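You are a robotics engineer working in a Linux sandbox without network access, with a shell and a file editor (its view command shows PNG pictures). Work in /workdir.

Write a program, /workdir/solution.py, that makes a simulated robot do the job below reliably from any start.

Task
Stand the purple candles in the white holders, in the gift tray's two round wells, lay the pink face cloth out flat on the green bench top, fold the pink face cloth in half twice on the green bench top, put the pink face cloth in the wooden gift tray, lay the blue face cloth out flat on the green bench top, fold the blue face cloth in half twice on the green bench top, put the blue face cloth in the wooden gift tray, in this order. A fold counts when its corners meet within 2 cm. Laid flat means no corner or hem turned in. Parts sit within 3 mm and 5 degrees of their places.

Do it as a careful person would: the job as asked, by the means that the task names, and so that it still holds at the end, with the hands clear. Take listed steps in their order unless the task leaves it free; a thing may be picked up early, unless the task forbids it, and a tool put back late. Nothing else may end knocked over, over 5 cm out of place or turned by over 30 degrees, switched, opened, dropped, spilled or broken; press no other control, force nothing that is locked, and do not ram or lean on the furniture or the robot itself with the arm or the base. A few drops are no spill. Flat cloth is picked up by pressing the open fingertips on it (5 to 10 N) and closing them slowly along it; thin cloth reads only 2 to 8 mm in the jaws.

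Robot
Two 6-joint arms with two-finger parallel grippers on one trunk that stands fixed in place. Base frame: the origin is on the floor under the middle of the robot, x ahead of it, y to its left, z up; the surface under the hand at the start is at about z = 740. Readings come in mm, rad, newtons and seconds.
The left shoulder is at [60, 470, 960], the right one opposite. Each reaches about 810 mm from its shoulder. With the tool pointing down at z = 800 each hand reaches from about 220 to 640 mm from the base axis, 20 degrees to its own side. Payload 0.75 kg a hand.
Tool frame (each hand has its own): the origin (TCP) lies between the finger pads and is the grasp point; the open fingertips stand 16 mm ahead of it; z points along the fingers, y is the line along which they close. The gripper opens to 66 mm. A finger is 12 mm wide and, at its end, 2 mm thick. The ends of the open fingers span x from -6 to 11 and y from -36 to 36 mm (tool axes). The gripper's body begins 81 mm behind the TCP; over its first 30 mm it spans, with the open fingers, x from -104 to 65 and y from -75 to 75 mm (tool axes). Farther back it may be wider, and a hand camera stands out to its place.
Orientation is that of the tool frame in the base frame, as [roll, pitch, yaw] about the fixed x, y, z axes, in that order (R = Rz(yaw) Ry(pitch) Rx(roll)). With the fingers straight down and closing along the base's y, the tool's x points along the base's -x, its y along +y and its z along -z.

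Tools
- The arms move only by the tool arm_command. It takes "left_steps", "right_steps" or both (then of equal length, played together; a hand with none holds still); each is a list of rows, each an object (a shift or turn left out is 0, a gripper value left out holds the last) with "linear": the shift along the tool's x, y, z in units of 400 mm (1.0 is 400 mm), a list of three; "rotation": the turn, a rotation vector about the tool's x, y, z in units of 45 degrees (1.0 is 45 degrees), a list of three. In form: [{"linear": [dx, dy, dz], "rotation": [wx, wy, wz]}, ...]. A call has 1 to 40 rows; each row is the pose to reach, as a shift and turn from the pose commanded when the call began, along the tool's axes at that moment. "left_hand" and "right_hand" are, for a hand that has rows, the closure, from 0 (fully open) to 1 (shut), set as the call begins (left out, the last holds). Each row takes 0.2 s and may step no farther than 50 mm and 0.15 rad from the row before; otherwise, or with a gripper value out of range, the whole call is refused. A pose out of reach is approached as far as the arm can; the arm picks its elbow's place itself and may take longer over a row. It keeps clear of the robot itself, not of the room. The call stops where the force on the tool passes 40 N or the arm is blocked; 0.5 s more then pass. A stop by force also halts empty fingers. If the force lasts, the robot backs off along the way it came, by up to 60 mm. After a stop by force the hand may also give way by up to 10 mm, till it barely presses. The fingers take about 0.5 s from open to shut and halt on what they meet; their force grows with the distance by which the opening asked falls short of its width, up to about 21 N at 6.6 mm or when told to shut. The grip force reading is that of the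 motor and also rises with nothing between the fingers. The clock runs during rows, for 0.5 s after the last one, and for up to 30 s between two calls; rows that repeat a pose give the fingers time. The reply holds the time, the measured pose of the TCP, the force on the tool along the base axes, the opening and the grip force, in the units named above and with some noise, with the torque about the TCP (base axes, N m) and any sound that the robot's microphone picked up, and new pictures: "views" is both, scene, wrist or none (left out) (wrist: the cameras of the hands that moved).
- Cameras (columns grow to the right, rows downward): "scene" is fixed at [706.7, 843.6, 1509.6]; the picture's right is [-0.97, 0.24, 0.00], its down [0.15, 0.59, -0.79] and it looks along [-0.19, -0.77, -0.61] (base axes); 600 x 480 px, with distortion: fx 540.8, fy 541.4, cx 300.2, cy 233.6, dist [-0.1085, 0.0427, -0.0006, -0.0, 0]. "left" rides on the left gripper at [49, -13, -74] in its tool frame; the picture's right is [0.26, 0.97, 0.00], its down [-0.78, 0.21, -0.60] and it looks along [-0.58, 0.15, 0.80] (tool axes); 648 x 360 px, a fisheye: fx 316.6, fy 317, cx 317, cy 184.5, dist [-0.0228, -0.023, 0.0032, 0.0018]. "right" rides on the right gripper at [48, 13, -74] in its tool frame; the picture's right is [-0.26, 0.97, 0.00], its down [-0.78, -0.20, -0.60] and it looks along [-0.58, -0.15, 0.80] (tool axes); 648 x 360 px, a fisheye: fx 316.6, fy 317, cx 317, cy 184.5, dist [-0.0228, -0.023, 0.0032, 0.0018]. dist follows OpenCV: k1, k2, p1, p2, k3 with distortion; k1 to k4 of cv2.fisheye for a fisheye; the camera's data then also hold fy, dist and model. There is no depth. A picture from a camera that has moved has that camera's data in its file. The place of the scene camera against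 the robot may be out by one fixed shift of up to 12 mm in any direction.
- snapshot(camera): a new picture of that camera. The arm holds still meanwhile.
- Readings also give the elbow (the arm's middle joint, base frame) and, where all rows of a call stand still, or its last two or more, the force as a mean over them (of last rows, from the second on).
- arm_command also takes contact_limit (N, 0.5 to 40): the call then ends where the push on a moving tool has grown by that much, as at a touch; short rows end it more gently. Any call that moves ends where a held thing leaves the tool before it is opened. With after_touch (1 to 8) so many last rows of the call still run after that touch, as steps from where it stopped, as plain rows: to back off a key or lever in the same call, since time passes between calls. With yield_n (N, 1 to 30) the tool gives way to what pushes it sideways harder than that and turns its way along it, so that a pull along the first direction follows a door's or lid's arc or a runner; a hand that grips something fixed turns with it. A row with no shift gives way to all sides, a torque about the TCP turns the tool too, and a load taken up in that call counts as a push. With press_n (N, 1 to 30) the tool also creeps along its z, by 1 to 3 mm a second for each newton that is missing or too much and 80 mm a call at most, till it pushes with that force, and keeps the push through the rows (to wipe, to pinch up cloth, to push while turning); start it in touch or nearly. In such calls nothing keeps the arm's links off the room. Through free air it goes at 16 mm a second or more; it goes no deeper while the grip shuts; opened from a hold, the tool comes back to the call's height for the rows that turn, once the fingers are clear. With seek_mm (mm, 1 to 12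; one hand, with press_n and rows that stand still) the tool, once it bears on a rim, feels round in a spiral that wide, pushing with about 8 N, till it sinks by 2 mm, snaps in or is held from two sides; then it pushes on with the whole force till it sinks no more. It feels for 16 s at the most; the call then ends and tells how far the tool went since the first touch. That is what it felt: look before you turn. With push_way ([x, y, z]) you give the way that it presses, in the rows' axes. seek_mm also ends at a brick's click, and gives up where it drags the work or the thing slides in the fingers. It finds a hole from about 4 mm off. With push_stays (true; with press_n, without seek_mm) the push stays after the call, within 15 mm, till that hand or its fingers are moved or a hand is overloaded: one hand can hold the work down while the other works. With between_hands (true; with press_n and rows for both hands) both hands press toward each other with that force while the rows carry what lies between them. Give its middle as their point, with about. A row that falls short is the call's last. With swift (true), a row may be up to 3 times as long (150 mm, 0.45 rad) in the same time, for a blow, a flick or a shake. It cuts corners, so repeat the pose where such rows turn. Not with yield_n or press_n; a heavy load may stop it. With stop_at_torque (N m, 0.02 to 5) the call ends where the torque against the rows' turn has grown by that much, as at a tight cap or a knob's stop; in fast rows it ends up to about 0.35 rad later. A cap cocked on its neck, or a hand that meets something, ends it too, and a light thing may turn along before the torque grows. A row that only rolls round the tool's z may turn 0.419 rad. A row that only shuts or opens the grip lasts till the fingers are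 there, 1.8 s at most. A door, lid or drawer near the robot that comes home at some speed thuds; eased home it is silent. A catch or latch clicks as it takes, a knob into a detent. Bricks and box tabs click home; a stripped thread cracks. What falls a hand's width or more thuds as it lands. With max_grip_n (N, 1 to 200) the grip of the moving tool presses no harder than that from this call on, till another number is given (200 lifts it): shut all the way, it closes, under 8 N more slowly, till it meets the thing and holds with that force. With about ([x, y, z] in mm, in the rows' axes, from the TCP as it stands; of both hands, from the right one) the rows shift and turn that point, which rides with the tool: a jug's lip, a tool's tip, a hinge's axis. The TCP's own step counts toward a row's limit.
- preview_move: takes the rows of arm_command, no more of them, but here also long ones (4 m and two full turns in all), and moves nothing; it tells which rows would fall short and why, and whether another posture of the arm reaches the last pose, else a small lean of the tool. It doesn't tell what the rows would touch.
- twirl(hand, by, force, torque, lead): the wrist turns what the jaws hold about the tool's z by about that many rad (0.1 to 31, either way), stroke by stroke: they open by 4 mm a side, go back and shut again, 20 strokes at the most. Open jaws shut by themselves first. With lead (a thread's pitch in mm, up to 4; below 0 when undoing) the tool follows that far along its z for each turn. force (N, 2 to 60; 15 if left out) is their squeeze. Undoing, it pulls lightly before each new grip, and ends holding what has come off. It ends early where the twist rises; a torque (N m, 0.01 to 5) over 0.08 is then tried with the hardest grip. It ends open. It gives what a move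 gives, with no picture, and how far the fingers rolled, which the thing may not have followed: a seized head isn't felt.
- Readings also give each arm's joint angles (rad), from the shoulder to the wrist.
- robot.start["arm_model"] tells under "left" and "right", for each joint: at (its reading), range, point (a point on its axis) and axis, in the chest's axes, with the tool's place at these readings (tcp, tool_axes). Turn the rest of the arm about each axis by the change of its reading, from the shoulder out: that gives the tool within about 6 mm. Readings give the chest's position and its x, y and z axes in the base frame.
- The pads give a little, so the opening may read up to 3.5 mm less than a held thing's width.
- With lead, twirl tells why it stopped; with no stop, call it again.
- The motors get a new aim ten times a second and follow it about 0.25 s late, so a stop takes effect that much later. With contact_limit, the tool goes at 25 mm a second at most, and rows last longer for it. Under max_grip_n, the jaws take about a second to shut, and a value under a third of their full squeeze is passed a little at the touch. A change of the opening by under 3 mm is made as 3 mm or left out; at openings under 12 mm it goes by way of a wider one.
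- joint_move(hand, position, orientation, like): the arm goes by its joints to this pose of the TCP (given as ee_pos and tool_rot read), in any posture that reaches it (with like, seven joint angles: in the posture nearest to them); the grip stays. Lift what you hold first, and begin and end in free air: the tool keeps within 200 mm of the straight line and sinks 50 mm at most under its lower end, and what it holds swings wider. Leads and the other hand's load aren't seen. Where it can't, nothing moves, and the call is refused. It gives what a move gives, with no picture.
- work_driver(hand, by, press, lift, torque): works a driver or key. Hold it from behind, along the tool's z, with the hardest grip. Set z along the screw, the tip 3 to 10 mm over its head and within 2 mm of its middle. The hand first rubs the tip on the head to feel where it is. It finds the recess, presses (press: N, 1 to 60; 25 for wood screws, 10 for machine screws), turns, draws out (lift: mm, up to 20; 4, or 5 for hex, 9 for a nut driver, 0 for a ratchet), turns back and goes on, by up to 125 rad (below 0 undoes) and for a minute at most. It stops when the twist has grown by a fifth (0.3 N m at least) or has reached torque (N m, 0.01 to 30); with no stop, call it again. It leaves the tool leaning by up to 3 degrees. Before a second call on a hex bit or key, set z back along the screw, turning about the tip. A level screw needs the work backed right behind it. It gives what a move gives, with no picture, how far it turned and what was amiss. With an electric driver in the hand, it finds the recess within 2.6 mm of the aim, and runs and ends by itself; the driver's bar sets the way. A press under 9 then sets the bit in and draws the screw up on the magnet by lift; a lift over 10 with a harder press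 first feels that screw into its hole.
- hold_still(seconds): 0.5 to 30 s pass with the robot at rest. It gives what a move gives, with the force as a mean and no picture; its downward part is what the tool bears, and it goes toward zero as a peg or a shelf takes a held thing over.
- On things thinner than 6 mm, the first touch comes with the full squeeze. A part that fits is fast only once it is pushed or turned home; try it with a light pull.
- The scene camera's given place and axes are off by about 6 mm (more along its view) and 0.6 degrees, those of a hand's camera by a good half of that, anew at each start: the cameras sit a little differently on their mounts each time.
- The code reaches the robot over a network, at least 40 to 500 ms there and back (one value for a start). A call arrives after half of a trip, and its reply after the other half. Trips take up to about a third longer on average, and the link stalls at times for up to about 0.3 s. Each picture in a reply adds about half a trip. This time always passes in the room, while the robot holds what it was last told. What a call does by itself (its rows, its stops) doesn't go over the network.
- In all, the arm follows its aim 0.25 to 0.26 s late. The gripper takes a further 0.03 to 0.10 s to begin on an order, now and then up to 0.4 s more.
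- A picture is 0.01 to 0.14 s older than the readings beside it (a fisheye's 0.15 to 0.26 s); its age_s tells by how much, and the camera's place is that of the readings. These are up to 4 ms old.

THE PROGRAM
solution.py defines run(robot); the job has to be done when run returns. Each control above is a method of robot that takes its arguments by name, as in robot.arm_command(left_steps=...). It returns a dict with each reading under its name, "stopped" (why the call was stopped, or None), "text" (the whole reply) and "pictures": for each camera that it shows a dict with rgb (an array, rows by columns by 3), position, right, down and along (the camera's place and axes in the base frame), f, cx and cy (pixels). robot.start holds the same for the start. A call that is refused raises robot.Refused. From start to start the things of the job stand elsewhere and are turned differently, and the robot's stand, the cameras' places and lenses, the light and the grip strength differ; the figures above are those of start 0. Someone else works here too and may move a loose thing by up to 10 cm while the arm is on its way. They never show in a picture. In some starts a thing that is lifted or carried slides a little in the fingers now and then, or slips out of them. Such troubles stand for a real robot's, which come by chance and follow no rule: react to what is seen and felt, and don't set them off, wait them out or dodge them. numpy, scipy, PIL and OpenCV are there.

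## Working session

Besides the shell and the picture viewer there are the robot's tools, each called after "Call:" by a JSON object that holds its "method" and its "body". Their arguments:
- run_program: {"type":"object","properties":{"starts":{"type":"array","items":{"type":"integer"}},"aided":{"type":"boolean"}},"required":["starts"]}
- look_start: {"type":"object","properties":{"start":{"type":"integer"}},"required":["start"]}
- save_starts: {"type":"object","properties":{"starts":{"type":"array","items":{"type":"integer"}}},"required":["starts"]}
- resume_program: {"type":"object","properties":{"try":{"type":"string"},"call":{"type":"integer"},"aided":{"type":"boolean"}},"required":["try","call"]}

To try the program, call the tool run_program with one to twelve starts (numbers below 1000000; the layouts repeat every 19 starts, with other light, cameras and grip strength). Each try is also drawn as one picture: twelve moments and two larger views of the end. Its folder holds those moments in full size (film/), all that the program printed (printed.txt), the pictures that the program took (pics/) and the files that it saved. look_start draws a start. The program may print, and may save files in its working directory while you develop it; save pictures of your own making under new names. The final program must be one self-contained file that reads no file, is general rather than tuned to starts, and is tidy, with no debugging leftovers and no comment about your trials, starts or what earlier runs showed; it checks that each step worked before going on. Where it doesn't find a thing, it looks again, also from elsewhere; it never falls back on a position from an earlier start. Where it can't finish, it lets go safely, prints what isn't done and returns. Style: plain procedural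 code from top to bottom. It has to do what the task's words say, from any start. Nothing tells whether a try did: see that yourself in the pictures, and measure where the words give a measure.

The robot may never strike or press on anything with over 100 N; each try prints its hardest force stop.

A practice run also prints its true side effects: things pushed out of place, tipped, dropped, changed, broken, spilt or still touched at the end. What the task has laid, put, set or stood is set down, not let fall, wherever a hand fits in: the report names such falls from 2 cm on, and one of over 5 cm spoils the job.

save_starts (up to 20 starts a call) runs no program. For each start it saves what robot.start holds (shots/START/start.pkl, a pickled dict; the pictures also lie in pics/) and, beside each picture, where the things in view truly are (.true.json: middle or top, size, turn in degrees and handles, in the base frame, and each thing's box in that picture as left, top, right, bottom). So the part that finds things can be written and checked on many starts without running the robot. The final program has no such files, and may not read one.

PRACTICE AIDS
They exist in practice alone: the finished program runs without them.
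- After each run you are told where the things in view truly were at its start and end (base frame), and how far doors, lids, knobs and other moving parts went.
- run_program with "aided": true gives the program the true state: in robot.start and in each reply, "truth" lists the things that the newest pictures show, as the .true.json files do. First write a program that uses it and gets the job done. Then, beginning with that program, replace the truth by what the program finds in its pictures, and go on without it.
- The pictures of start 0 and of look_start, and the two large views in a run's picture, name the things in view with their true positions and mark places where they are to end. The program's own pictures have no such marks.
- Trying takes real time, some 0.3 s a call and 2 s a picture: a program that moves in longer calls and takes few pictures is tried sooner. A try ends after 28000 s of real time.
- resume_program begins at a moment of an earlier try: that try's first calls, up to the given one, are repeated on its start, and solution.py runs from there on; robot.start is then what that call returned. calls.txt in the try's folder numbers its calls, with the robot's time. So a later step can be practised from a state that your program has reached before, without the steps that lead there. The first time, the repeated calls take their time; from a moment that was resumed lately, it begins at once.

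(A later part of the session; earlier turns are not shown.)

View /workdir/view/a.png

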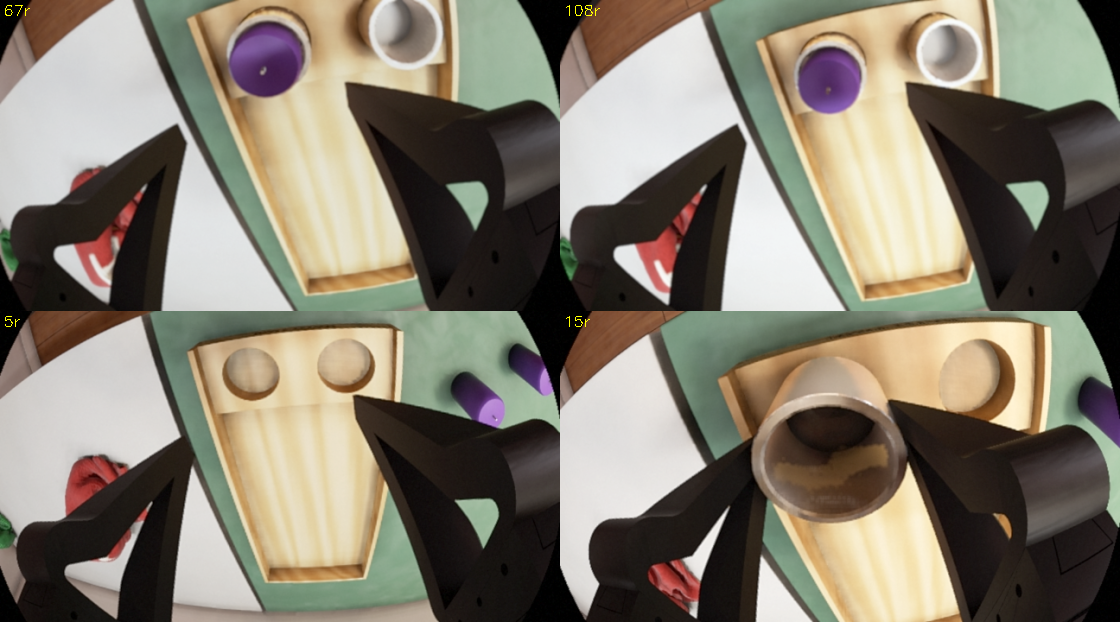

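```bash
cd /workdir && ls && wc -l src/*.py && cat build.sh && cat dev/wrap.py && cat src/p0_head.py src/p1_motion.py
```

```text
__pycache__
build.sh
dev
last.sh
pics
runs
sheet.py
shots
solution.py
src
start0
tools_sheet.py
view
   51 src/p0_head.py
  236 src/p1_motion.py
  306 src/p2_vision.py
  314 src/p3_parts.py
  119 src/p4_seecloth.py
  416 src/p5_cloth.py
 1442 total
#!/bin/bash
# usage: build.sh experiment.py [run call]   (dev build with logging)
cd /workdir; cat src/p*.py $1 dev/wrap.py > solution.py
if [ -n "$2" ]; then python3 - "$2" "$3" >> solution.py <<'PY'
import sys, json, pickle
run, n = 'runs/' + sys.argv[1], int(sys.argv[2])
L = [json.loads(l) for l in open(run + '/log.jsonl')]
e = [x for x in L[:n + 1] if 'rig' in x][-1]
s = int(run.split('start')[1].split('_')[0])
model = e['rig']['left'].get('model') and {h: e['rig'][h]['model'] for h in ('left', 'right')} or pickle.load(open(f'shots/{s % 19}/start.pkl', 'rb'))['arm_model']
print('STATE = ' + repr({'rig': e['rig'], 'world': e['world'], 'model': model}))
PY
fi
python3 -m py_compile solution.py && date


# ======== development only ========
import json as _json, time as _time, traceback as _tb, pickle as _pk
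_N = [0]; _T0 = [0]; TRUTH = {}; _CLK = [0]
np.set_printoptions(precision=1, suppress=True, linewidth=200)


def dbg(*a):
    txt = ' '.join(('%.2f' % x) if isinstance(x, float) else str(x) for x in a)
    with open('dbg.txt', 'a') as f:
        f.write('[%d %.0fs] %s\n' % (_N[0] - 1, _CLK[0], txt))


def dump(name, **k):
    with open('d%03d_%s.pkl' % (_N[0] - 1, name), 'wb') as f:
        _pk.dump(k, f)


def _plain(v):
    if isinstance(v, dict): return {k: _plain(x) for k, x in v.items() if k not in ('robot', 'model_')}
    if isinstance(v, (list, tuple)): return [_plain(x) for x in v]
    return v.tolist() if hasattr(v, 'tolist') else v


def _log(name, kw, r):
    e = {k: v for k, v in r.items() if k not in ('pictures', 'text', 'arm_model')}
    e['call'] = name; e['real'] = _time.time() - _T0[0]
    e['kw'] = {k: (len(v) if k.endswith('steps') else v) for k, v in kw.items()}
    e['last'] = {k: v[-1] for k, v in kw.items() if k.endswith('steps')}
    e['pics'] = {c: {k: v for k, v in p.items() if k != 'rgb'} for c, p in (r.get('pictures') or {}).items()}
    if e['pics']:
        e['rig'] = rig; e['world'] = {k: v for k, v in world.items() if k != 'heaps'}
    for c, p in (r.get('pictures') or {}).items():
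        cv2.imwrite('n%03d_%s.png' % (_N[0], c), np.ascontiguousarray(p['rgb'][:, :, ::-1]))
    for t in r.get('truth') or []:
        if 'cloth' in t['name']: TRUTH[t['name'].split()[0]] = t
    with open('log.jsonl', 'a') as f:
        f.write(_json.dumps(_plain(e)) + '\n')
    _N[0] += 1; _CLK[0] = r.get('clock', _CLK[0])
    if r.get('stopped'): dbg('STOPPED', r['stopped'][:110])
    for k in r:
        if 'out of reach' in k: dbg('SHORT', k[:6], r[k])
    if 'sound' in r.get('text', ''): dbg('SOUND', [l for l in r['text'].split('\n') if 'sound' in l])


class _Proxy:
    def __init__(self, robot):
        self._r = robot; self.start = robot.start; self.Refused = robot.Refused
        _T0[0] = _time.time(); _log('start', {}, robot.start)

    def __getattr__(self, name):
        def call(**kw):
            r = getattr(self._r, name)(**kw)
            _log(name, kw, r)
            return r
        return call


def _arr(v):
    if isinstance(v, dict): return {k: (x if k == 'model' else _arr(x)) for k, x in v.items()}
    if isinstance(v, list):
        try: return np.array(v, float) if v and v[0] is not None and not isinstance(v[0], str) else v
        except Exception: return v
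    return v


def resume(robot):
    rig.clear(); world.clear()
    rig.update(_arr(STATE['rig'])); world.update(_arr(STATE['world'])); rig['robot'] = robot
    for h in HANDS:
        rig[h]['model'] = STATE['model'][h]; rig[h]['lead'] = np.zeros(7)
    take_readings(robot.hold_still(seconds=0.5))
    for h in HANDS: rig[h]['sent_axes'] = rig[h]['read_axes']


def tell(name='pink', tag=''):
    if name not in TRUTH: return
    t = TRUTH[name]; c = np.array(t['own_corners'])
    dbg('TRUTH', tag, name, ' '.join('%d,%d,%d' % (p[0], p[1], p[2] - 740) for p in c), 'sides', length((c - np.roll(c, -1, 0))[:, :2]).round().astype(int).tolist(),
        'spread %d' % length(c[:, None, :2] - c[:, :2]).max(), 'open', t.get('lies_open'), 'top %d' % (t.get('top_z', 740) - 740))
    return c


_run = run


def run(robot):
    try:
        _run(_Proxy(robot))
    except Exception:
        dbg(_tb.format_exc()); print(_tb.format_exc()[-700:])
    print('real %.0f s' % (_time.time() - _T0[0]))
"""Pack the gift tray: stand the candles in their holders in the wells, then flatten, fold and pack both face cloths.

Lengths are in mm and angles in rad. A pose is [x, y, z, yaw, lean_x, lean_y]: the TCP, the turn about the vertical
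(0: the fingers close along y and the camera looks along x) and the lean of the fingers away from straight down.
"""
import itertools

import cv2
import numpy as np
from scipy.ndimage import maximum_filter1d
from scipy.optimize import least_squares
from scipy.spatial.transform import Rotation

HANDS = ('left', 'right')
SIDE = {'left': 1.0, 'right': -1.0}
TABLE = 740.0
UP = np.array([0.0, 0.0, 1.0])
FINGERTIP = np.array([3.0, 0.0, 16.0])   # middle between the fingertips, tool frame
OPEN = 66.0
WRIST_TO_TCP = 200.0
PLAY = np.array([3.3, 11.5, 0.0, 8.0, 3.0, 3.5, 3.0]) / 1000   # how far a joint's aim must lead it against friction
ARM, REACH = 605.0, 587.0                # shoulder to wrist: stretched out, and with a reserve
LOWEST_UPPER_ARM = 0.19
STAND_FRONT = 170.0
HULL = np.array([[x, y * sign, z] for sign in (-1, 1) for x, y, z in   # outermost points of a hand, tool frame
                 [(85, 25, -85), (80, 25, -115), (-104, 25, -90), (0, 75, -85), (35, 35, -200), (-35, 35, -200)]], float)

TRAY_HALF = np.array([200.0, 90.0])      # tray frame: x from the wells' end to the far end, z from the bench top
TRAY_WALL, TRAY_HEIGHT, TRAY_FLOOR = 7.0, 34.0, 5.0
BLOCK_END, BLOCK_HEIGHT = -130.0, 24.0
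WELLS, WELL_RADIUS = np.array([[-165.2, -41.6], [-165.2, 41.6]]), 25.3
PARTS = {'holder': {'radius': 24.3, 'height': 48.0, 'grip': 25.0},
         'candle': {'radius': 19.3, 'height': 62.0, 'grip': 21.0}}
HOLDER_BORE, HOLDER_FLOOR = 20.3, 5.0

CLOTH, LAYER = 257.0, 5.5                # a face cloth's side and thickness
SPOTS = {'pink': 101.0, 'blue': -45.0}   # where along the tray each cloth is to lie
FAR_LOOK, NEAR_LOOK = (115.0, 0.0, 40), (45.0, 15.0, 16)   # distance back, distance past the place, how far to search
MOVES = 20                               # the most moves spent on one cloth

HUES = {'pink': (-14, 30, 0.10), 'purple': (38, 85, 0.20), 'blue': (105, 165, 0.16),
        'green': (180, 255, 0.13), 'wood': (-85, -38, 0.12)}

rig = {}      # the robot and, for each hand, its readings and its calibration
world = {}    # what has been found on the bench


class GiveUp(Exception):
    """A step could not be finished."""


# ---------------------------------------------------------------- geometry

def turn(vector):
    return Rotation.from_rotvec(vector).as_matrix()


def rotation_vector(matrix):
    return Rotation.from_matrix(matrix).as_rotvec()


def heading(angle):
    return np.array([np.cos(angle), np.sin(angle)])


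def bearing(vector):
    return np.arctan2(vector[1], vector[0])


def wrap(angle):
    return (angle + np.pi) % (2 * np.pi) - np.pi


def length(vector):
    return np.linalg.norm(vector, axis=-1)


def unit(vector):
    return vector / (np.linalg.norm(vector, axis=-1, keepdims=True) + 1e-9)


def turned(vector, angle):
    return turn(UP * angle)[:2, :2] @ vector


def leaning(lean):
    return turn([lean[1], -lean[0], 0.0])


def tool_axes(pose):
    return leaning(pose[4:]) @ turn(UP * pose[3]) @ np.diag([-1.0, 1.0, -1.0])


def yaw_and_lean(axes):
    lean = unit(axes[:2, 2]) * np.arccos(np.clip(-axes[2, 2], -1.0, 1.0))
    return bearing(-(leaning(-lean) @ axes)[:, 0]), lean


def wrist_offset(hand, position, axes):
    return position - WRIST_TO_TCP * axes[:, 2] - rig[hand]['shoulder']


def arm_plane(hand, position, axes):
    return turn(UP * bearing(wrist_offset(hand, position, axes)))


def as_read(hand, pose):
    """The position and axes that the readings show when the hand truly has this pose."""
    position, axes = pose[:3] - rig[hand]['shift'], tool_axes(pose)
    return position, turn(-arm_plane(hand, position, axes) @ rig[hand]['tilt']) @ axes


def in_reach(hand, pose):
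    wrist = wrist_offset(hand, *as_read(hand, pose))
    upper_arm = np.arcsin(wrist[2] / length(wrist)) + np.arccos(min(1.0, length(wrist) / ARM))
    return length(wrist) <= REACH and upper_arm >= LOWEST_UPPER_ARM


def arm_bearing(hand, xy):
    return bearing(xy[:2] - rig[hand]['shoulder'][:2])


def pose_at(hand, tip, yaw, lean=(0.0, 0.0)):
    """The pose with the fingertips at tip; the yaw is taken within the wrist's range."""
    middle = arm_bearing(hand, np.asarray(tip, float))
    pose = np.r_[tip, middle + wrap(yaw - middle), lean]
    pose[:3] -= tool_axes(pose) @ FINGERTIP
    return pose


def rolled_pose(hand, tip, yaw, lean, roll):
    """A pose that leans forward about the closing line, and is then rolled (a lean vector) as a whole."""
    return pose_at(hand, tip, *yaw_and_lean(leaning(roll) @ tool_axes(np.r_[tip, yaw, lean * heading(yaw)])))


def reaching(hand, tip, yaw, lean=(0.0, 0.0)):
    """The pose at this lean, or leaning as much farther away from the shoulder as the reach needs."""
    outward = heading(arm_bearing(hand, np.asarray(tip, float)))
    for angle in np.arange(0.0, 1.2, 0.035):
        pose = pose_at(hand, tip, yaw, lean + angle * outward)
        if in_reach(hand, pose):
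            break
    return pose


def tip_of(pose):
    return pose[:3] + tool_axes(pose) @ FINGERTIP


def shifted(pose, shift):
    return pose + np.r_[shift, 0.0, 0.0, 0.0]


def backed(pose, distance):
    return shifted(pose, -distance * tool_axes(pose)[:, 2])


# ---------------------------------------------------------------- readings and moves

def update_pose(hand):
    """Turn a hand's readings into its true pose, by its calibration."""
    arm = rig[hand]
    axes = turn(arm_plane(hand, arm['read_at'], arm['read_axes']) @ arm['tilt']) @ arm['read_axes']
    yaw, lean = yaw_and_lean(axes)
    middle = arm_bearing(hand, arm['read_at'])
    arm['axes'] = axes
    arm['pose'] = np.r_[arm['read_at'] + arm['shift'], middle + wrap(yaw - middle), lean]


def take_readings(reply):
    for hand in HANDS:
        if hand + '_ee_pos' in reply:
            arm = rig[hand]
            arm['read_at'] = np.array(reply[hand + '_ee_pos'], float)
            arm['read_axes'] = Rotation.from_euler('xyz', reply[hand + '_tool_rot']).as_matrix()
            arm['angles'], arm['width'] = np.array(reply[hand + '_joint angles']), reply[hand + '_width']
            update_pose(hand)
    return reply


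def set_up(robot):
    rig.clear()
    world.clear()
    rig.update(robot=robot, scene_shift=np.zeros(3))
    for hand in HANDS:
        model = robot.start['arm_model'][hand]
        rig[hand] = {'model': model, 'shoulder': np.add(robot.start['chest position'], model['point'][1]),
                     'tilt': np.zeros(3), 'shift': np.zeros(3), 'mount': np.zeros(3), 'lead': np.zeros(7)}
    take_readings(robot.hold_still(seconds=0.5))
    for hand in HANDS:
        rig[hand]['sent_axes'] = rig[hand]['read_axes']


def jacobian(hand, angles):
    """The TCP's shift and turn for a turn of each joint."""
    model = rig[hand]['model']
    points, axes = np.array(model['point'] + [model['tcp']], float), np.array(model['axis'], float)
    for joint, change in enumerate(angles - model['at']):
        rotation = turn(axes[joint] * change)
        points[joint:] = points[joint] + (points[joint:] - points[joint]) @ rotation.T
        axes[joint:] = axes[joint:] @ rotation.T
    return np.vstack([np.cross(axes, points[-1] - points[:-1]).T, axes.T])


def rows_through(hand, poses):
    """The rows that take the hand through true poses, with the aims leading the joints the way they turn."""
    arm, rows = rig[hand], []
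    angles, lead, wanted, sent = arm['angles'], arm['lead'], arm['lead'], arm['sent_axes']
    weight = np.array([1.0, 1.0, 1.0, 200.0, 200.0, 200.0])
    for before, pose in zip([arm['pose']] + poses, poses):
        rates = jacobian(hand, angles)
        step = np.r_[pose[:3] - before[:3], rotation_vector(tool_axes(pose) @ tool_axes(before).T)]
        change = np.linalg.lstsq(rates * weight[:, None], step * weight, rcond=0.02)[0]
        angles, wanted = angles + change, np.clip(wanted + 8.0 * change, -PLAY, PLAY)
        lead = lead + np.clip(wanted - lead, -PLAY, PLAY)
        extra = rates @ (lead - arm['lead'])
        position, axes = as_read(hand, pose)
        axes = turn(extra[3:]) @ axes
        rows.append({'linear': (sent.T @ (position + extra[:3] - arm['read_at']) / 400.0).tolist(),
                     'rotation': (rotation_vector(sent.T @ axes @ arm['read_axes'].T @ sent) / (np.pi / 4)).tolist()})
    arm['lead'] = lead
    return rows


def send(rows, grip, options):
    """One arm_command; grip is the opening, for all hands that have rows or by hand."""
    for hand in rows:
        options[hand + '_steps'] = rows[hand]
        opening = grip.get(hand) if isinstance(grip, dict) else grip
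        if opening is not None:
            options[hand + '_hand'] = float(np.clip(1.0 - opening / OPEN, 0.0, 1.0))
    reply = take_readings(rig['robot'].arm_command(**options))
    for hand in rows:
        arm = rig[hand]
        arm['sent_axes'] = arm['sent_axes'] @ turn(np.array(rows[hand][-1]['rotation']) * np.pi / 4)
        if 'measured' in (reply['stopped'] or '') or length(rotation_vector(arm['sent_axes'].T @ arm['read_axes'])) > 0.12:
            arm['sent_axes'], arm['lead'] = arm['read_axes'], np.zeros(7)
    return reply


def move(paths, speed=190.0, grip=None, rest=0, views=None, **options):
    """Move hands together through lists of poses of equal length; speed (mm/s) may be given for each leg."""
    hands = list(paths)
    legs = np.array([[rig[hand]['pose']] + list(paths[hand]) for hand in hands]).transpose(1, 0, 2)
    speeds = np.broadcast_to(speed, len(legs) - 1)
    steps = []
    for start, end, leg_speed in zip(legs, legs[1:], speeds):
        swing = np.abs(end[:, 3] - start[:, 3]) + length(end[:, 4:] - start[:, 4:])
        count = int(np.ceil(max(length(end[:, :3] - start[:, :3]).max() / (0.2 * leg_speed), swing.max() / 0.12, 1)))
        steps += [start + (end - start) * k / count for k in range(1, count + 1)]
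    steps += [steps[-1]] * max(rest, 2 - len(steps))
    for first in range(0, len(steps), 40):
        part = steps[first:first + 40]
        rows = {hand: rows_through(hand, [step[k] for step in part]) for k, hand in enumerate(hands)}
        last = {'views': views} if views and first + 40 >= len(steps) else {}
        reply = send(rows, grip, {**options, **last})
        if reply['stopped']:
            break
    return reply


def go(hand, *poses, **options):
    return move({hand: poses}, **options)


def stay(hands, rows=2, grip=None, **options):
    """Keep the commanded poses while the fingers move or the tool presses."""
    still = [{'linear': [0.0, 0.0, 0.0], 'rotation': [0.0, 0.0, 0.0]}] * rows
    return send({hand: still for hand in hands}, grip, options)


def raised(hand, height):
    """The hand's present pose with the fingertips at least this high over the bench."""
    pose = rig[hand]['pose']
    return shifted(pose, UP * max(0.0, TABLE + height - tip_of(pose)[2]))


def parking_pose(hand):
    return pose_at(hand, np.r_[rig[hand]['shoulder'][:2] + [185.0, -20.0 * SIDE[hand]], TABLE + 250.0], 0.0)


def park(hands=HANDS, views=None):
    """Lift the hands and take them out of the scene camera's way."""
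    hands = [hand for hand in hands if length(rig[hand]['pose'][:3] - parking_pose(hand)[:3]) > 30.0] or hands[:1]
    return move({hand: [raised(hand, 130.0), parking_pose(hand)] for hand in hands}, views=views)
```

```bash
cd /workdir && cat src/p2_vision.py
```

```text
# ---------------------------------------------------------------- pictures

def picture(camera, reply=None):
    """A camera's picture (from the reply, else a new one) with its calibrated place and its colour maps."""
    if reply is None or camera not in (reply.get('pictures') or {}):
        reply = rig['robot'].snapshot(camera=camera)
    pic = dict(reply['pictures'][camera], camera=camera)
    pic['axes'] = np.array([pic['right'], pic['down'], pic['along']], float)
    pic['position'] = np.array(pic['position'], float)
    if camera == 'scene':
        pic['position'] += rig['scene_shift']
    else:
        arm = rig[camera]
        change = arm['axes'] @ arm['read_axes'].T
        pic['position'] = arm['pose'][:3] + change @ (pic['position'] - arm['read_at']) + arm['axes'] @ arm['mount']
        pic['axes'] = pic['axes'] @ change.T
    pic['log'] = np.log(cv2.GaussianBlur(np.asarray(pic['rgb'], np.float32), (0, 0), 0.8) + 8.0)
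    red, blue = pic['log'][..., 0] - pic['log'][..., 1], pic['log'][..., 2] - pic['log'][..., 1]
    pic['hue'], pic['chroma'] = np.degrees(np.arctan2(blue, red)), np.hypot(red, blue)
    pic['greenness'] = -(red + blue) / 2
    dark = ((pic['log'].max(axis=2) < np.log(46.0)) & ((blue < 0.15) | (pic['chroma'] < 0.25))).astype(np.uint8)
    pic['dark'] = cv2.morphologyEx(dark, cv2.MORPH_OPEN, np.ones((7, 7), np.uint8)) > 0
    return pic


def colour(pic, name):
    low, high, chroma = HUES[name]
    in_hue = (pic['hue'] - low) % 360 < high - low
    return (in_hue & (pic['chroma'] > chroma) & (pic['log'].max(axis=2) > np.log(36.0))).astype(np.float32)


def project(pic, points):
    x, y, z = np.moveaxis((points - pic['position']) @ pic['axes'].T, -1, 0)
    k = pic['dist']
    if pic['model'] == 'fisheye':
        radius = np.hypot(x, y) + 1e-9
        angle = np.arctan2(radius, z)
        scale = angle * np.polyval([k[3], k[2], k[1], k[0], 1.0], np.minimum(angle, 1.3) ** 2) / radius
        u, v = x * scale, y * scale
    else:
        x, y = x / np.maximum(z, 1.0), y / np.maximum(z, 1.0)
        square = x * x + y * y
        scale = np.polyval([k[4], k[1], k[0], 1.0], square)
        u = x * scale + 2 * k[2] * x * y + k[3] * (square + 2 * x * x)
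        v = y * scale + 2 * k[3] * x * y + k[2] * (square + 2 * y * y)
    return np.stack([pic['cx'] + pic['f'] * u, pic['cy'] + pic['fy'] * v], axis=-1)


def sample(image, pixels, outside=0.0):
    pixels = pixels.astype(np.float32)
    return cv2.remap(np.asarray(image, np.float32), pixels[..., 0], pixels[..., 1], cv2.INTER_LINEAR,
                     borderValue=outside)


def grid(low, high, step):
    """Points of a plan of the bench: the first index runs along x, the second along y."""
    return np.stack(np.meshgrid(np.arange(low[0], high[0], step), np.arange(low[1], high[1], step), indexing='ij'), -1)


def at_height(xy, height):
    xy = np.asarray(xy, float)
    return np.concatenate([xy, np.full(xy.shape[:-1] + (1,), TABLE + height)], axis=-1)


def plan_view(pic, image, points, height, outside=0.0):
    return sample(image, project(pic, at_height(points, height)), outside)


def biggest_patch(mask):
    count, labels, stats, _ = cv2.connectedComponentsWithStats(mask.astype(np.uint8))
    return labels == 1 + np.argmax(stats[1:, cv2.CC_STAT_AREA]) if count > 1 else np.zeros(mask.shape, bool)


# ---------------------------------------------------------------- fitting models to edges

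def line_edges(start, end, count):
    points = np.linspace(start, end, 2 * count + 1)[1::2]
    return np.stack([points, points + unit(np.subtract(end, start))], axis=1)


def circle_edges(middle, radius, count, arc=(0.0, 2 * np.pi)):
    angles = np.linspace(*arc, count, endpoint=False)[:, None] + [0.0, 0.03]
    return np.add(middle, radius * np.stack([np.cos(angles), np.sin(angles), 0 * angles], axis=-1))


def displaced(points, motion, pivot):
    return pivot + (points - pivot) @ turn(motion[:3]).T + motion[3:]


def fit_edges(pic, edges, pivot, spread, widths, motion=np.zeros(6), hidden=None):
    """The rigid motion (turn about pivot, shift) that lays a model's edges on the picture's, and how many then fit."""
    blind = cv2.dilate((pic['dark'] if hidden is None else pic['dark'] | hidden).astype(np.uint8), np.ones((7, 7)))
    index = np.arange(len(edges))
    for width in widths:
        pixels = project(pic, displaced(edges, motion, pivot))
        normals = unit(pixels[:, 1] - pixels[:, 0])[:, ::-1] * [-1.0, 1.0]
        offsets = np.arange(-width - 1.0, width + 1.1, 0.5)
        across = pixels[:, :1] + normals[:, None] * offsets[:, None]
        profile, offsets = np.exp(sample(pic['log'], across)), offsets[2:-2]
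        profile /= profile.mean(axis=(1, 2), keepdims=True)
        unseen = sample(blind, across, 1.0)[:, 2:-2] > 0
        contrast = length(profile[:, 4:] - profile[:, :-4]) * ~unseen
        best = np.clip((contrast * np.exp(-0.5 * (offsets / width) ** 2)).argmax(axis=1), 1, len(offsets) - 2)
        before, peak, after = (contrast[index, best + k] for k in (-1, 0, 1))
        found = (peak > 0.1) & (peak >= np.maximum(before, after)) & ~unseen[:, len(offsets) // 2]
        offset = offsets[best] + 0.25 * (before - after) / np.minimum(before - 2 * peak + after, -1e-6)
        targets, normals = (pixels[:, 0] + normals * offset[:, None])[found], normals[found]

        def misses(trial):
            gaps = ((project(pic, displaced(edges[found, 0], trial, pivot)) - targets) * normals).sum(axis=1)
            return np.r_[np.sign(gaps) * np.sqrt(2 * np.log1p((gaps / 0.7) ** 2)) * 0.5, trial / spread]

        result = least_squares(misses, motion, x_scale=spread, max_nfev=20)
        motion = result.x
    return motion, int((np.abs(result.fun[:-6]) < 0.6).sum())


# ---------------------------------------------------------------- the tray, the bench and the hands' calibration

def from_tray(points):
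    """Tray frame to base frame."""
    x, y, yaw = world['tray']
    return np.asarray(points, float) @ turn(UP * yaw).T + [x, y, TABLE]


def to_tray(points):
    x, y, yaw = world['tray']
    return (np.asarray(points, float) - [x, y, TABLE]) @ turn(UP * yaw)


def tray_outline(pic):
    """Samples of the tray's outline as this camera sees it, and the outward directions there (tray frame)."""
    eye = to_tray(pic['position'])
    edges, outward = [], []
    for axis, sign in itertools.product((0, 1), (-1, 1)):
        out = np.eye(3)[axis] * sign
        along = np.eye(3)[1 - axis] * TRAY_HALF[1 - axis]
        top = BLOCK_HEIGHT if (axis, sign) == (0, -1) else TRAY_HEIGHT
        middle = out * TRAY_HALF[axis] + UP * (0.0 if eye @ out > TRAY_HALF[axis] else top)
        edges.append(line_edges(middle - along, middle + along, 30 if axis else 18))
        outward += [out] * len(edges[-1])
    return np.concatenate(edges), np.array(outward)


def tray_edges(pic):
    (x, y), wall, top, block = TRAY_HALF, TRAY_WALL, TRAY_HEIGHT, BLOCK_HEIGHT
    edges = [tray_outline(pic)[0], line_edges([x - wall, wall - y, top], [x - wall, y - wall, top], 12),
             line_edges([BLOCK_END, wall - y, block], [BLOCK_END, y - wall, block], 14)]
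    for sign in (-1, 1):
        edges.append(line_edges([-x, sign * (y - wall), top], [x - wall, sign * (y - wall), top], 30))
        if sign * to_tray(pic['position'])[1] > y:
            edges.append(line_edges([-x, sign * y, top], [x, sign * y, top], 30))
    for well, filled in zip(WELLS, world['filled']):
        if not filled:
            edges.append(circle_edges(np.r_[well, block], WELL_RADIUS, 36))
    return from_tray(np.concatenate(edges))


def align_tray(pic, pivot, spread):
    """The motion of the tray's model that fits the picture: first by its colour against the bench, then by edges."""
    outline, outward = tray_outline(pic)
    woodness = colour(pic, 'wood') - colour(pic, 'green')
    random = np.random.default_rng(0)
    motion, scatter, fits = np.zeros(6), spread * 1.3, []
    for margin in (20.0, 16.0, 12.0, 9.0, 7.0, 5.0, 4.0, 3.0, 3.0, 2.0, 2.0, 2.0):
        probes = from_tray(np.array([outline[:, 0] - outward * margin, outline[:, 0] + outward * margin]))
        trials = motion + random.normal(size=(400, 6)) * scatter
        pixels = project(pic, np.array([displaced(probes, trial, pivot) for trial in trials]))
        smooth = cv2.GaussianBlur(woodness, (0, 0), 0.4 * margin)
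        scores = (sample(smooth, pixels[:, 0]) - sample(smooth, pixels[:, 1])).sum(axis=1)
        best = trials[np.argsort(0.5 * ((trials / spread) ** 2).sum(axis=1) - scores)[:25]]
        motion, scatter = best.mean(axis=0), 0.4 * scatter + 0.6 * best.std(axis=0)
    for start in [motion, *best[:4]]:
        fits.append(fit_edges(pic, tray_edges(pic), pivot, spread, (5, 3, 2, 2), start))
    return max(fits, key=lambda fit: fit[1])


def find_bench(pic):
    """Find the green top in a scene picture; False if it doesn't show."""
    points = grid((100.0, -900.0), (1200.0, 900.0), 3.0)
    green = (plan_view(pic, colour(pic, 'green'), points, 0.0) > 0.5).astype(np.uint8)
    green = biggest_patch(cv2.morphologyEx(green, cv2.MORPH_OPEN, np.ones((3, 3))))
    if green.sum() < 15000:
        return False
    world['bench'] = np.percentile(points[green], [0.1, 99.9], axis=0)
    return True


def find_tray(pic):
    """Find the tray in a scene picture; False if it doesn't show."""
    points = grid(world['bench'][0] - 10.0, world['bench'][1] + 10.0, 3.0)
    wood = biggest_patch(plan_view(pic, colour(pic, 'wood'), points, TRAY_HEIGHT / 2) > 0.5)
    if wood.sum() < 2000:
        return False
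    middle, sides, angle = cv2.minAreaRect(points[wood].astype(np.float32))
    yaw = np.radians(angle) + (np.pi / 2 if sides[1] > sides[0] else 0.0)
    known, fits = world.get('tray'), []
    for end in (0.0, np.pi):
        if known is None or np.cos(yaw + end - known[2]) > 0.0:
            world['tray'] = np.r_[middle, wrap(yaw + end)]
            motion, count = align_tray(pic, at_height(middle, 0.0), np.array([0.004, 0.004, 0.03, 8.0, 8.0, 6.0]))
            fits.append((count, world['tray'] + motion[[3, 4, 2]], motion[5]))
    count, found, world['tray_rise'] = max(fits, key=lambda fit: fit[0])
    world['tray'] = found if count > 70 else known
    dbg('tray', [f[0] for f in fits], found, np.degrees(found[2]), world['tray_rise'])
    return count > 70


def on_bench(xy, margin):
    low, high = world['bench']
    return np.all((xy > low + margin) & (xy < high - margin), axis=-1)


def calibrate_mount(hand, pic):
    """Correct the camera's place on the hand by where the tips of the open fingers show."""
    arm, step = rig[hand], 0.25
    outline = grid((-10.0, -8.0), (16.1, 12.1), step)
    x, y = outline[..., 0], outline[..., 1]
    finger = ((y > 0) & (x < 8.0 - 0.33 * y) & (y > -0.45 * (2.0 + x))).astype(np.float32)
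    tips = []
    for sign in (-1, 1):
        window = (grid((-18.0, -16.0), (24.1, 20.1), step) + [0.0, OPEN / 2]) * [1, sign]
        points = np.concatenate([window, np.full(window.shape[:2] + (1,), FINGERTIP[2])], axis=-1)
        seen = sample(pic['log'].max(axis=2) < np.log(62.0), project(pic, arm['pose'][:3] + points @ arm['axes'].T))
        _, quality, _, (column, row) = cv2.minMaxLoc(cv2.matchTemplate(seen, finger, cv2.TM_CCOEFF_NORMED))
        if quality < 0.8:
            return False
        tips.append([row * step - 8.0, sign * (OPEN / 2 + column * step - 8.0), FINGERTIP[2]])
    eye = arm['axes'].T @ (pic['position'] - arm['pose'][:3])
    scale = OPEN / (tips[1][1] - tips[0][1])
    arm['mount'] = arm['mount'] + UP * FINGERTIP[2] - (np.mean(tips, axis=0) - eye) * scale - eye
    return True


def correct_hand(hand, motion):
    """Take a motion of the tray's model about the TCP as an error of the hand's pose."""
    arm = rig[hand]
    arm['tilt'] = arm['tilt'] - arm_plane(hand, arm['read_at'], arm['read_axes']).T @ motion[:3]
    arm['shift'] = arm['shift'] - turn(-motion[:3]) @ motion[3:]
    update_pose(hand)


# ---------------------------------------------------------------- holders and candles

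def ring_mean(image, inner, outer, step):
    reach = int(np.ceil(outer / step))
    radius = length(grid((-reach, -reach), (reach + 1, reach + 1), 1.0)) * step
    kernel = ((radius >= inner) & (radius <= outer)).astype(np.float32)
    return cv2.filter2D(image, -1, kernel / kernel.sum())


def part_scores(pic, kind, points, step, foot=0.0):
    """For each point of a plan, how much the picture looks like an upright part standing there (0 to 1)."""
    radius, height = PARTS[kind]['radius'], PARTS[kind]['height']
    if kind == 'candle':
        top, middle, low = (plan_view(pic, colour(pic, 'purple'), points, foot + height * k) for k in (1.0, 0.65, 0.3))
        body = np.minimum.reduce([ring_mean(view, 0.0, radius - 2.0, step) for view in (top, middle, low)])
        return body - 0.4 * ring_mean(top, radius + 1.0, radius + 6.0, step)
    grey = ((pic['greenness'] < 0.12) & (pic['chroma'] < 0.33) & ~pic['dark']).astype(np.float32)
    grey, light = (plan_view(pic, image, points, foot + height) for image in (grey, pic['log'].min(axis=2)))
    rim = ring_mean(light, HOLDER_BORE + 0.5, radius - 0.5, step)
    contrast = np.minimum(rim - ring_mean(light, 13.0, HOLDER_BORE - 2.0, step),
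                          rim - ring_mean(light, radius + 2.0, radius + 7.0, step))
    return ring_mean(grey, 0.0, radius, step) * np.tanh(np.maximum(contrast, 0.0) / 0.3)


def find_parts(pic, kind, low, high, step=2.0):
    """Places of up to two upright parts that stand on the bench within a rectangle, the clearest first."""
    points = grid(np.subtract(low, 35.0), np.add(high, 35.0), step)
    in_tray = np.all(np.abs(to_tray(at_height(points, 0.0))[..., :2]) < TRAY_HALF + 8.0, axis=-1)
    inside = np.all((points >= low) & (points <= high), axis=-1) & on_bench(points, -15.0) & ~in_tray
    scores, places = part_scores(pic, kind, points, step) * inside, []
    while len(places) < 2 and scores.max() > 0.4:
        places.append(points.reshape(-1, 2)[scores.argmax()])
        dbg('quiet', kind, places[-1], scores.max())
        scores = scores * (length(points - places[-1]) > 36.0)
    return places


def part_edges(kind, top, axis, eye):
    """The edges of a part, seen from eye, whose top face has its middle at top."""
    radius, height = PARTS[kind]['radius'], PARTS[kind]['height']
    frame = turn(np.cross(UP, axis))
    view = frame.T @ (eye - top)
    facing, half = bearing(view), np.arccos(min(1.0, radius / length(view[:2])))
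    if kind == 'holder':
        edges = [circle_edges(-0.5 * UP, radius - 0.2, 48), circle_edges(-0.7 * UP, HOLDER_BORE, 48)]
    else:
        edges = [circle_edges(0.0 * UP, radius - 1.4, 24, (facing - 1.1, facing + 1.1)),
                 circle_edges(-1.2 * UP, radius, 40, (facing + 1.5, facing + 2 * np.pi - 1.5))]
    if half > 0.5:
        edges.append(circle_edges((2.5 - height) * UP, radius - 0.5, 16, (facing - 0.8 * half, facing + 0.8 * half)))
        for sign in (-1, 1):
            side = np.r_[radius * heading(facing + sign * half), 0.0]
            edges.append(line_edges(side - 8.0 * UP, side + (6.0 - height) * UP, 8))
    return top + np.concatenate(edges) @ frame.T


def fit_part(pic, kind, top, axis, spread):
    """Refine the middle of a part's top face and its axis; also gives how many edge points fit."""
    for widths in ((10, 6, 4), (3, 2, 2)):
        motion, count = fit_edges(pic, part_edges(kind, top, axis, pic['position']), top, spread, widths)
        top, axis = top + motion[3:], turn(motion[:3]) @ axis
    return top, axis, count
```

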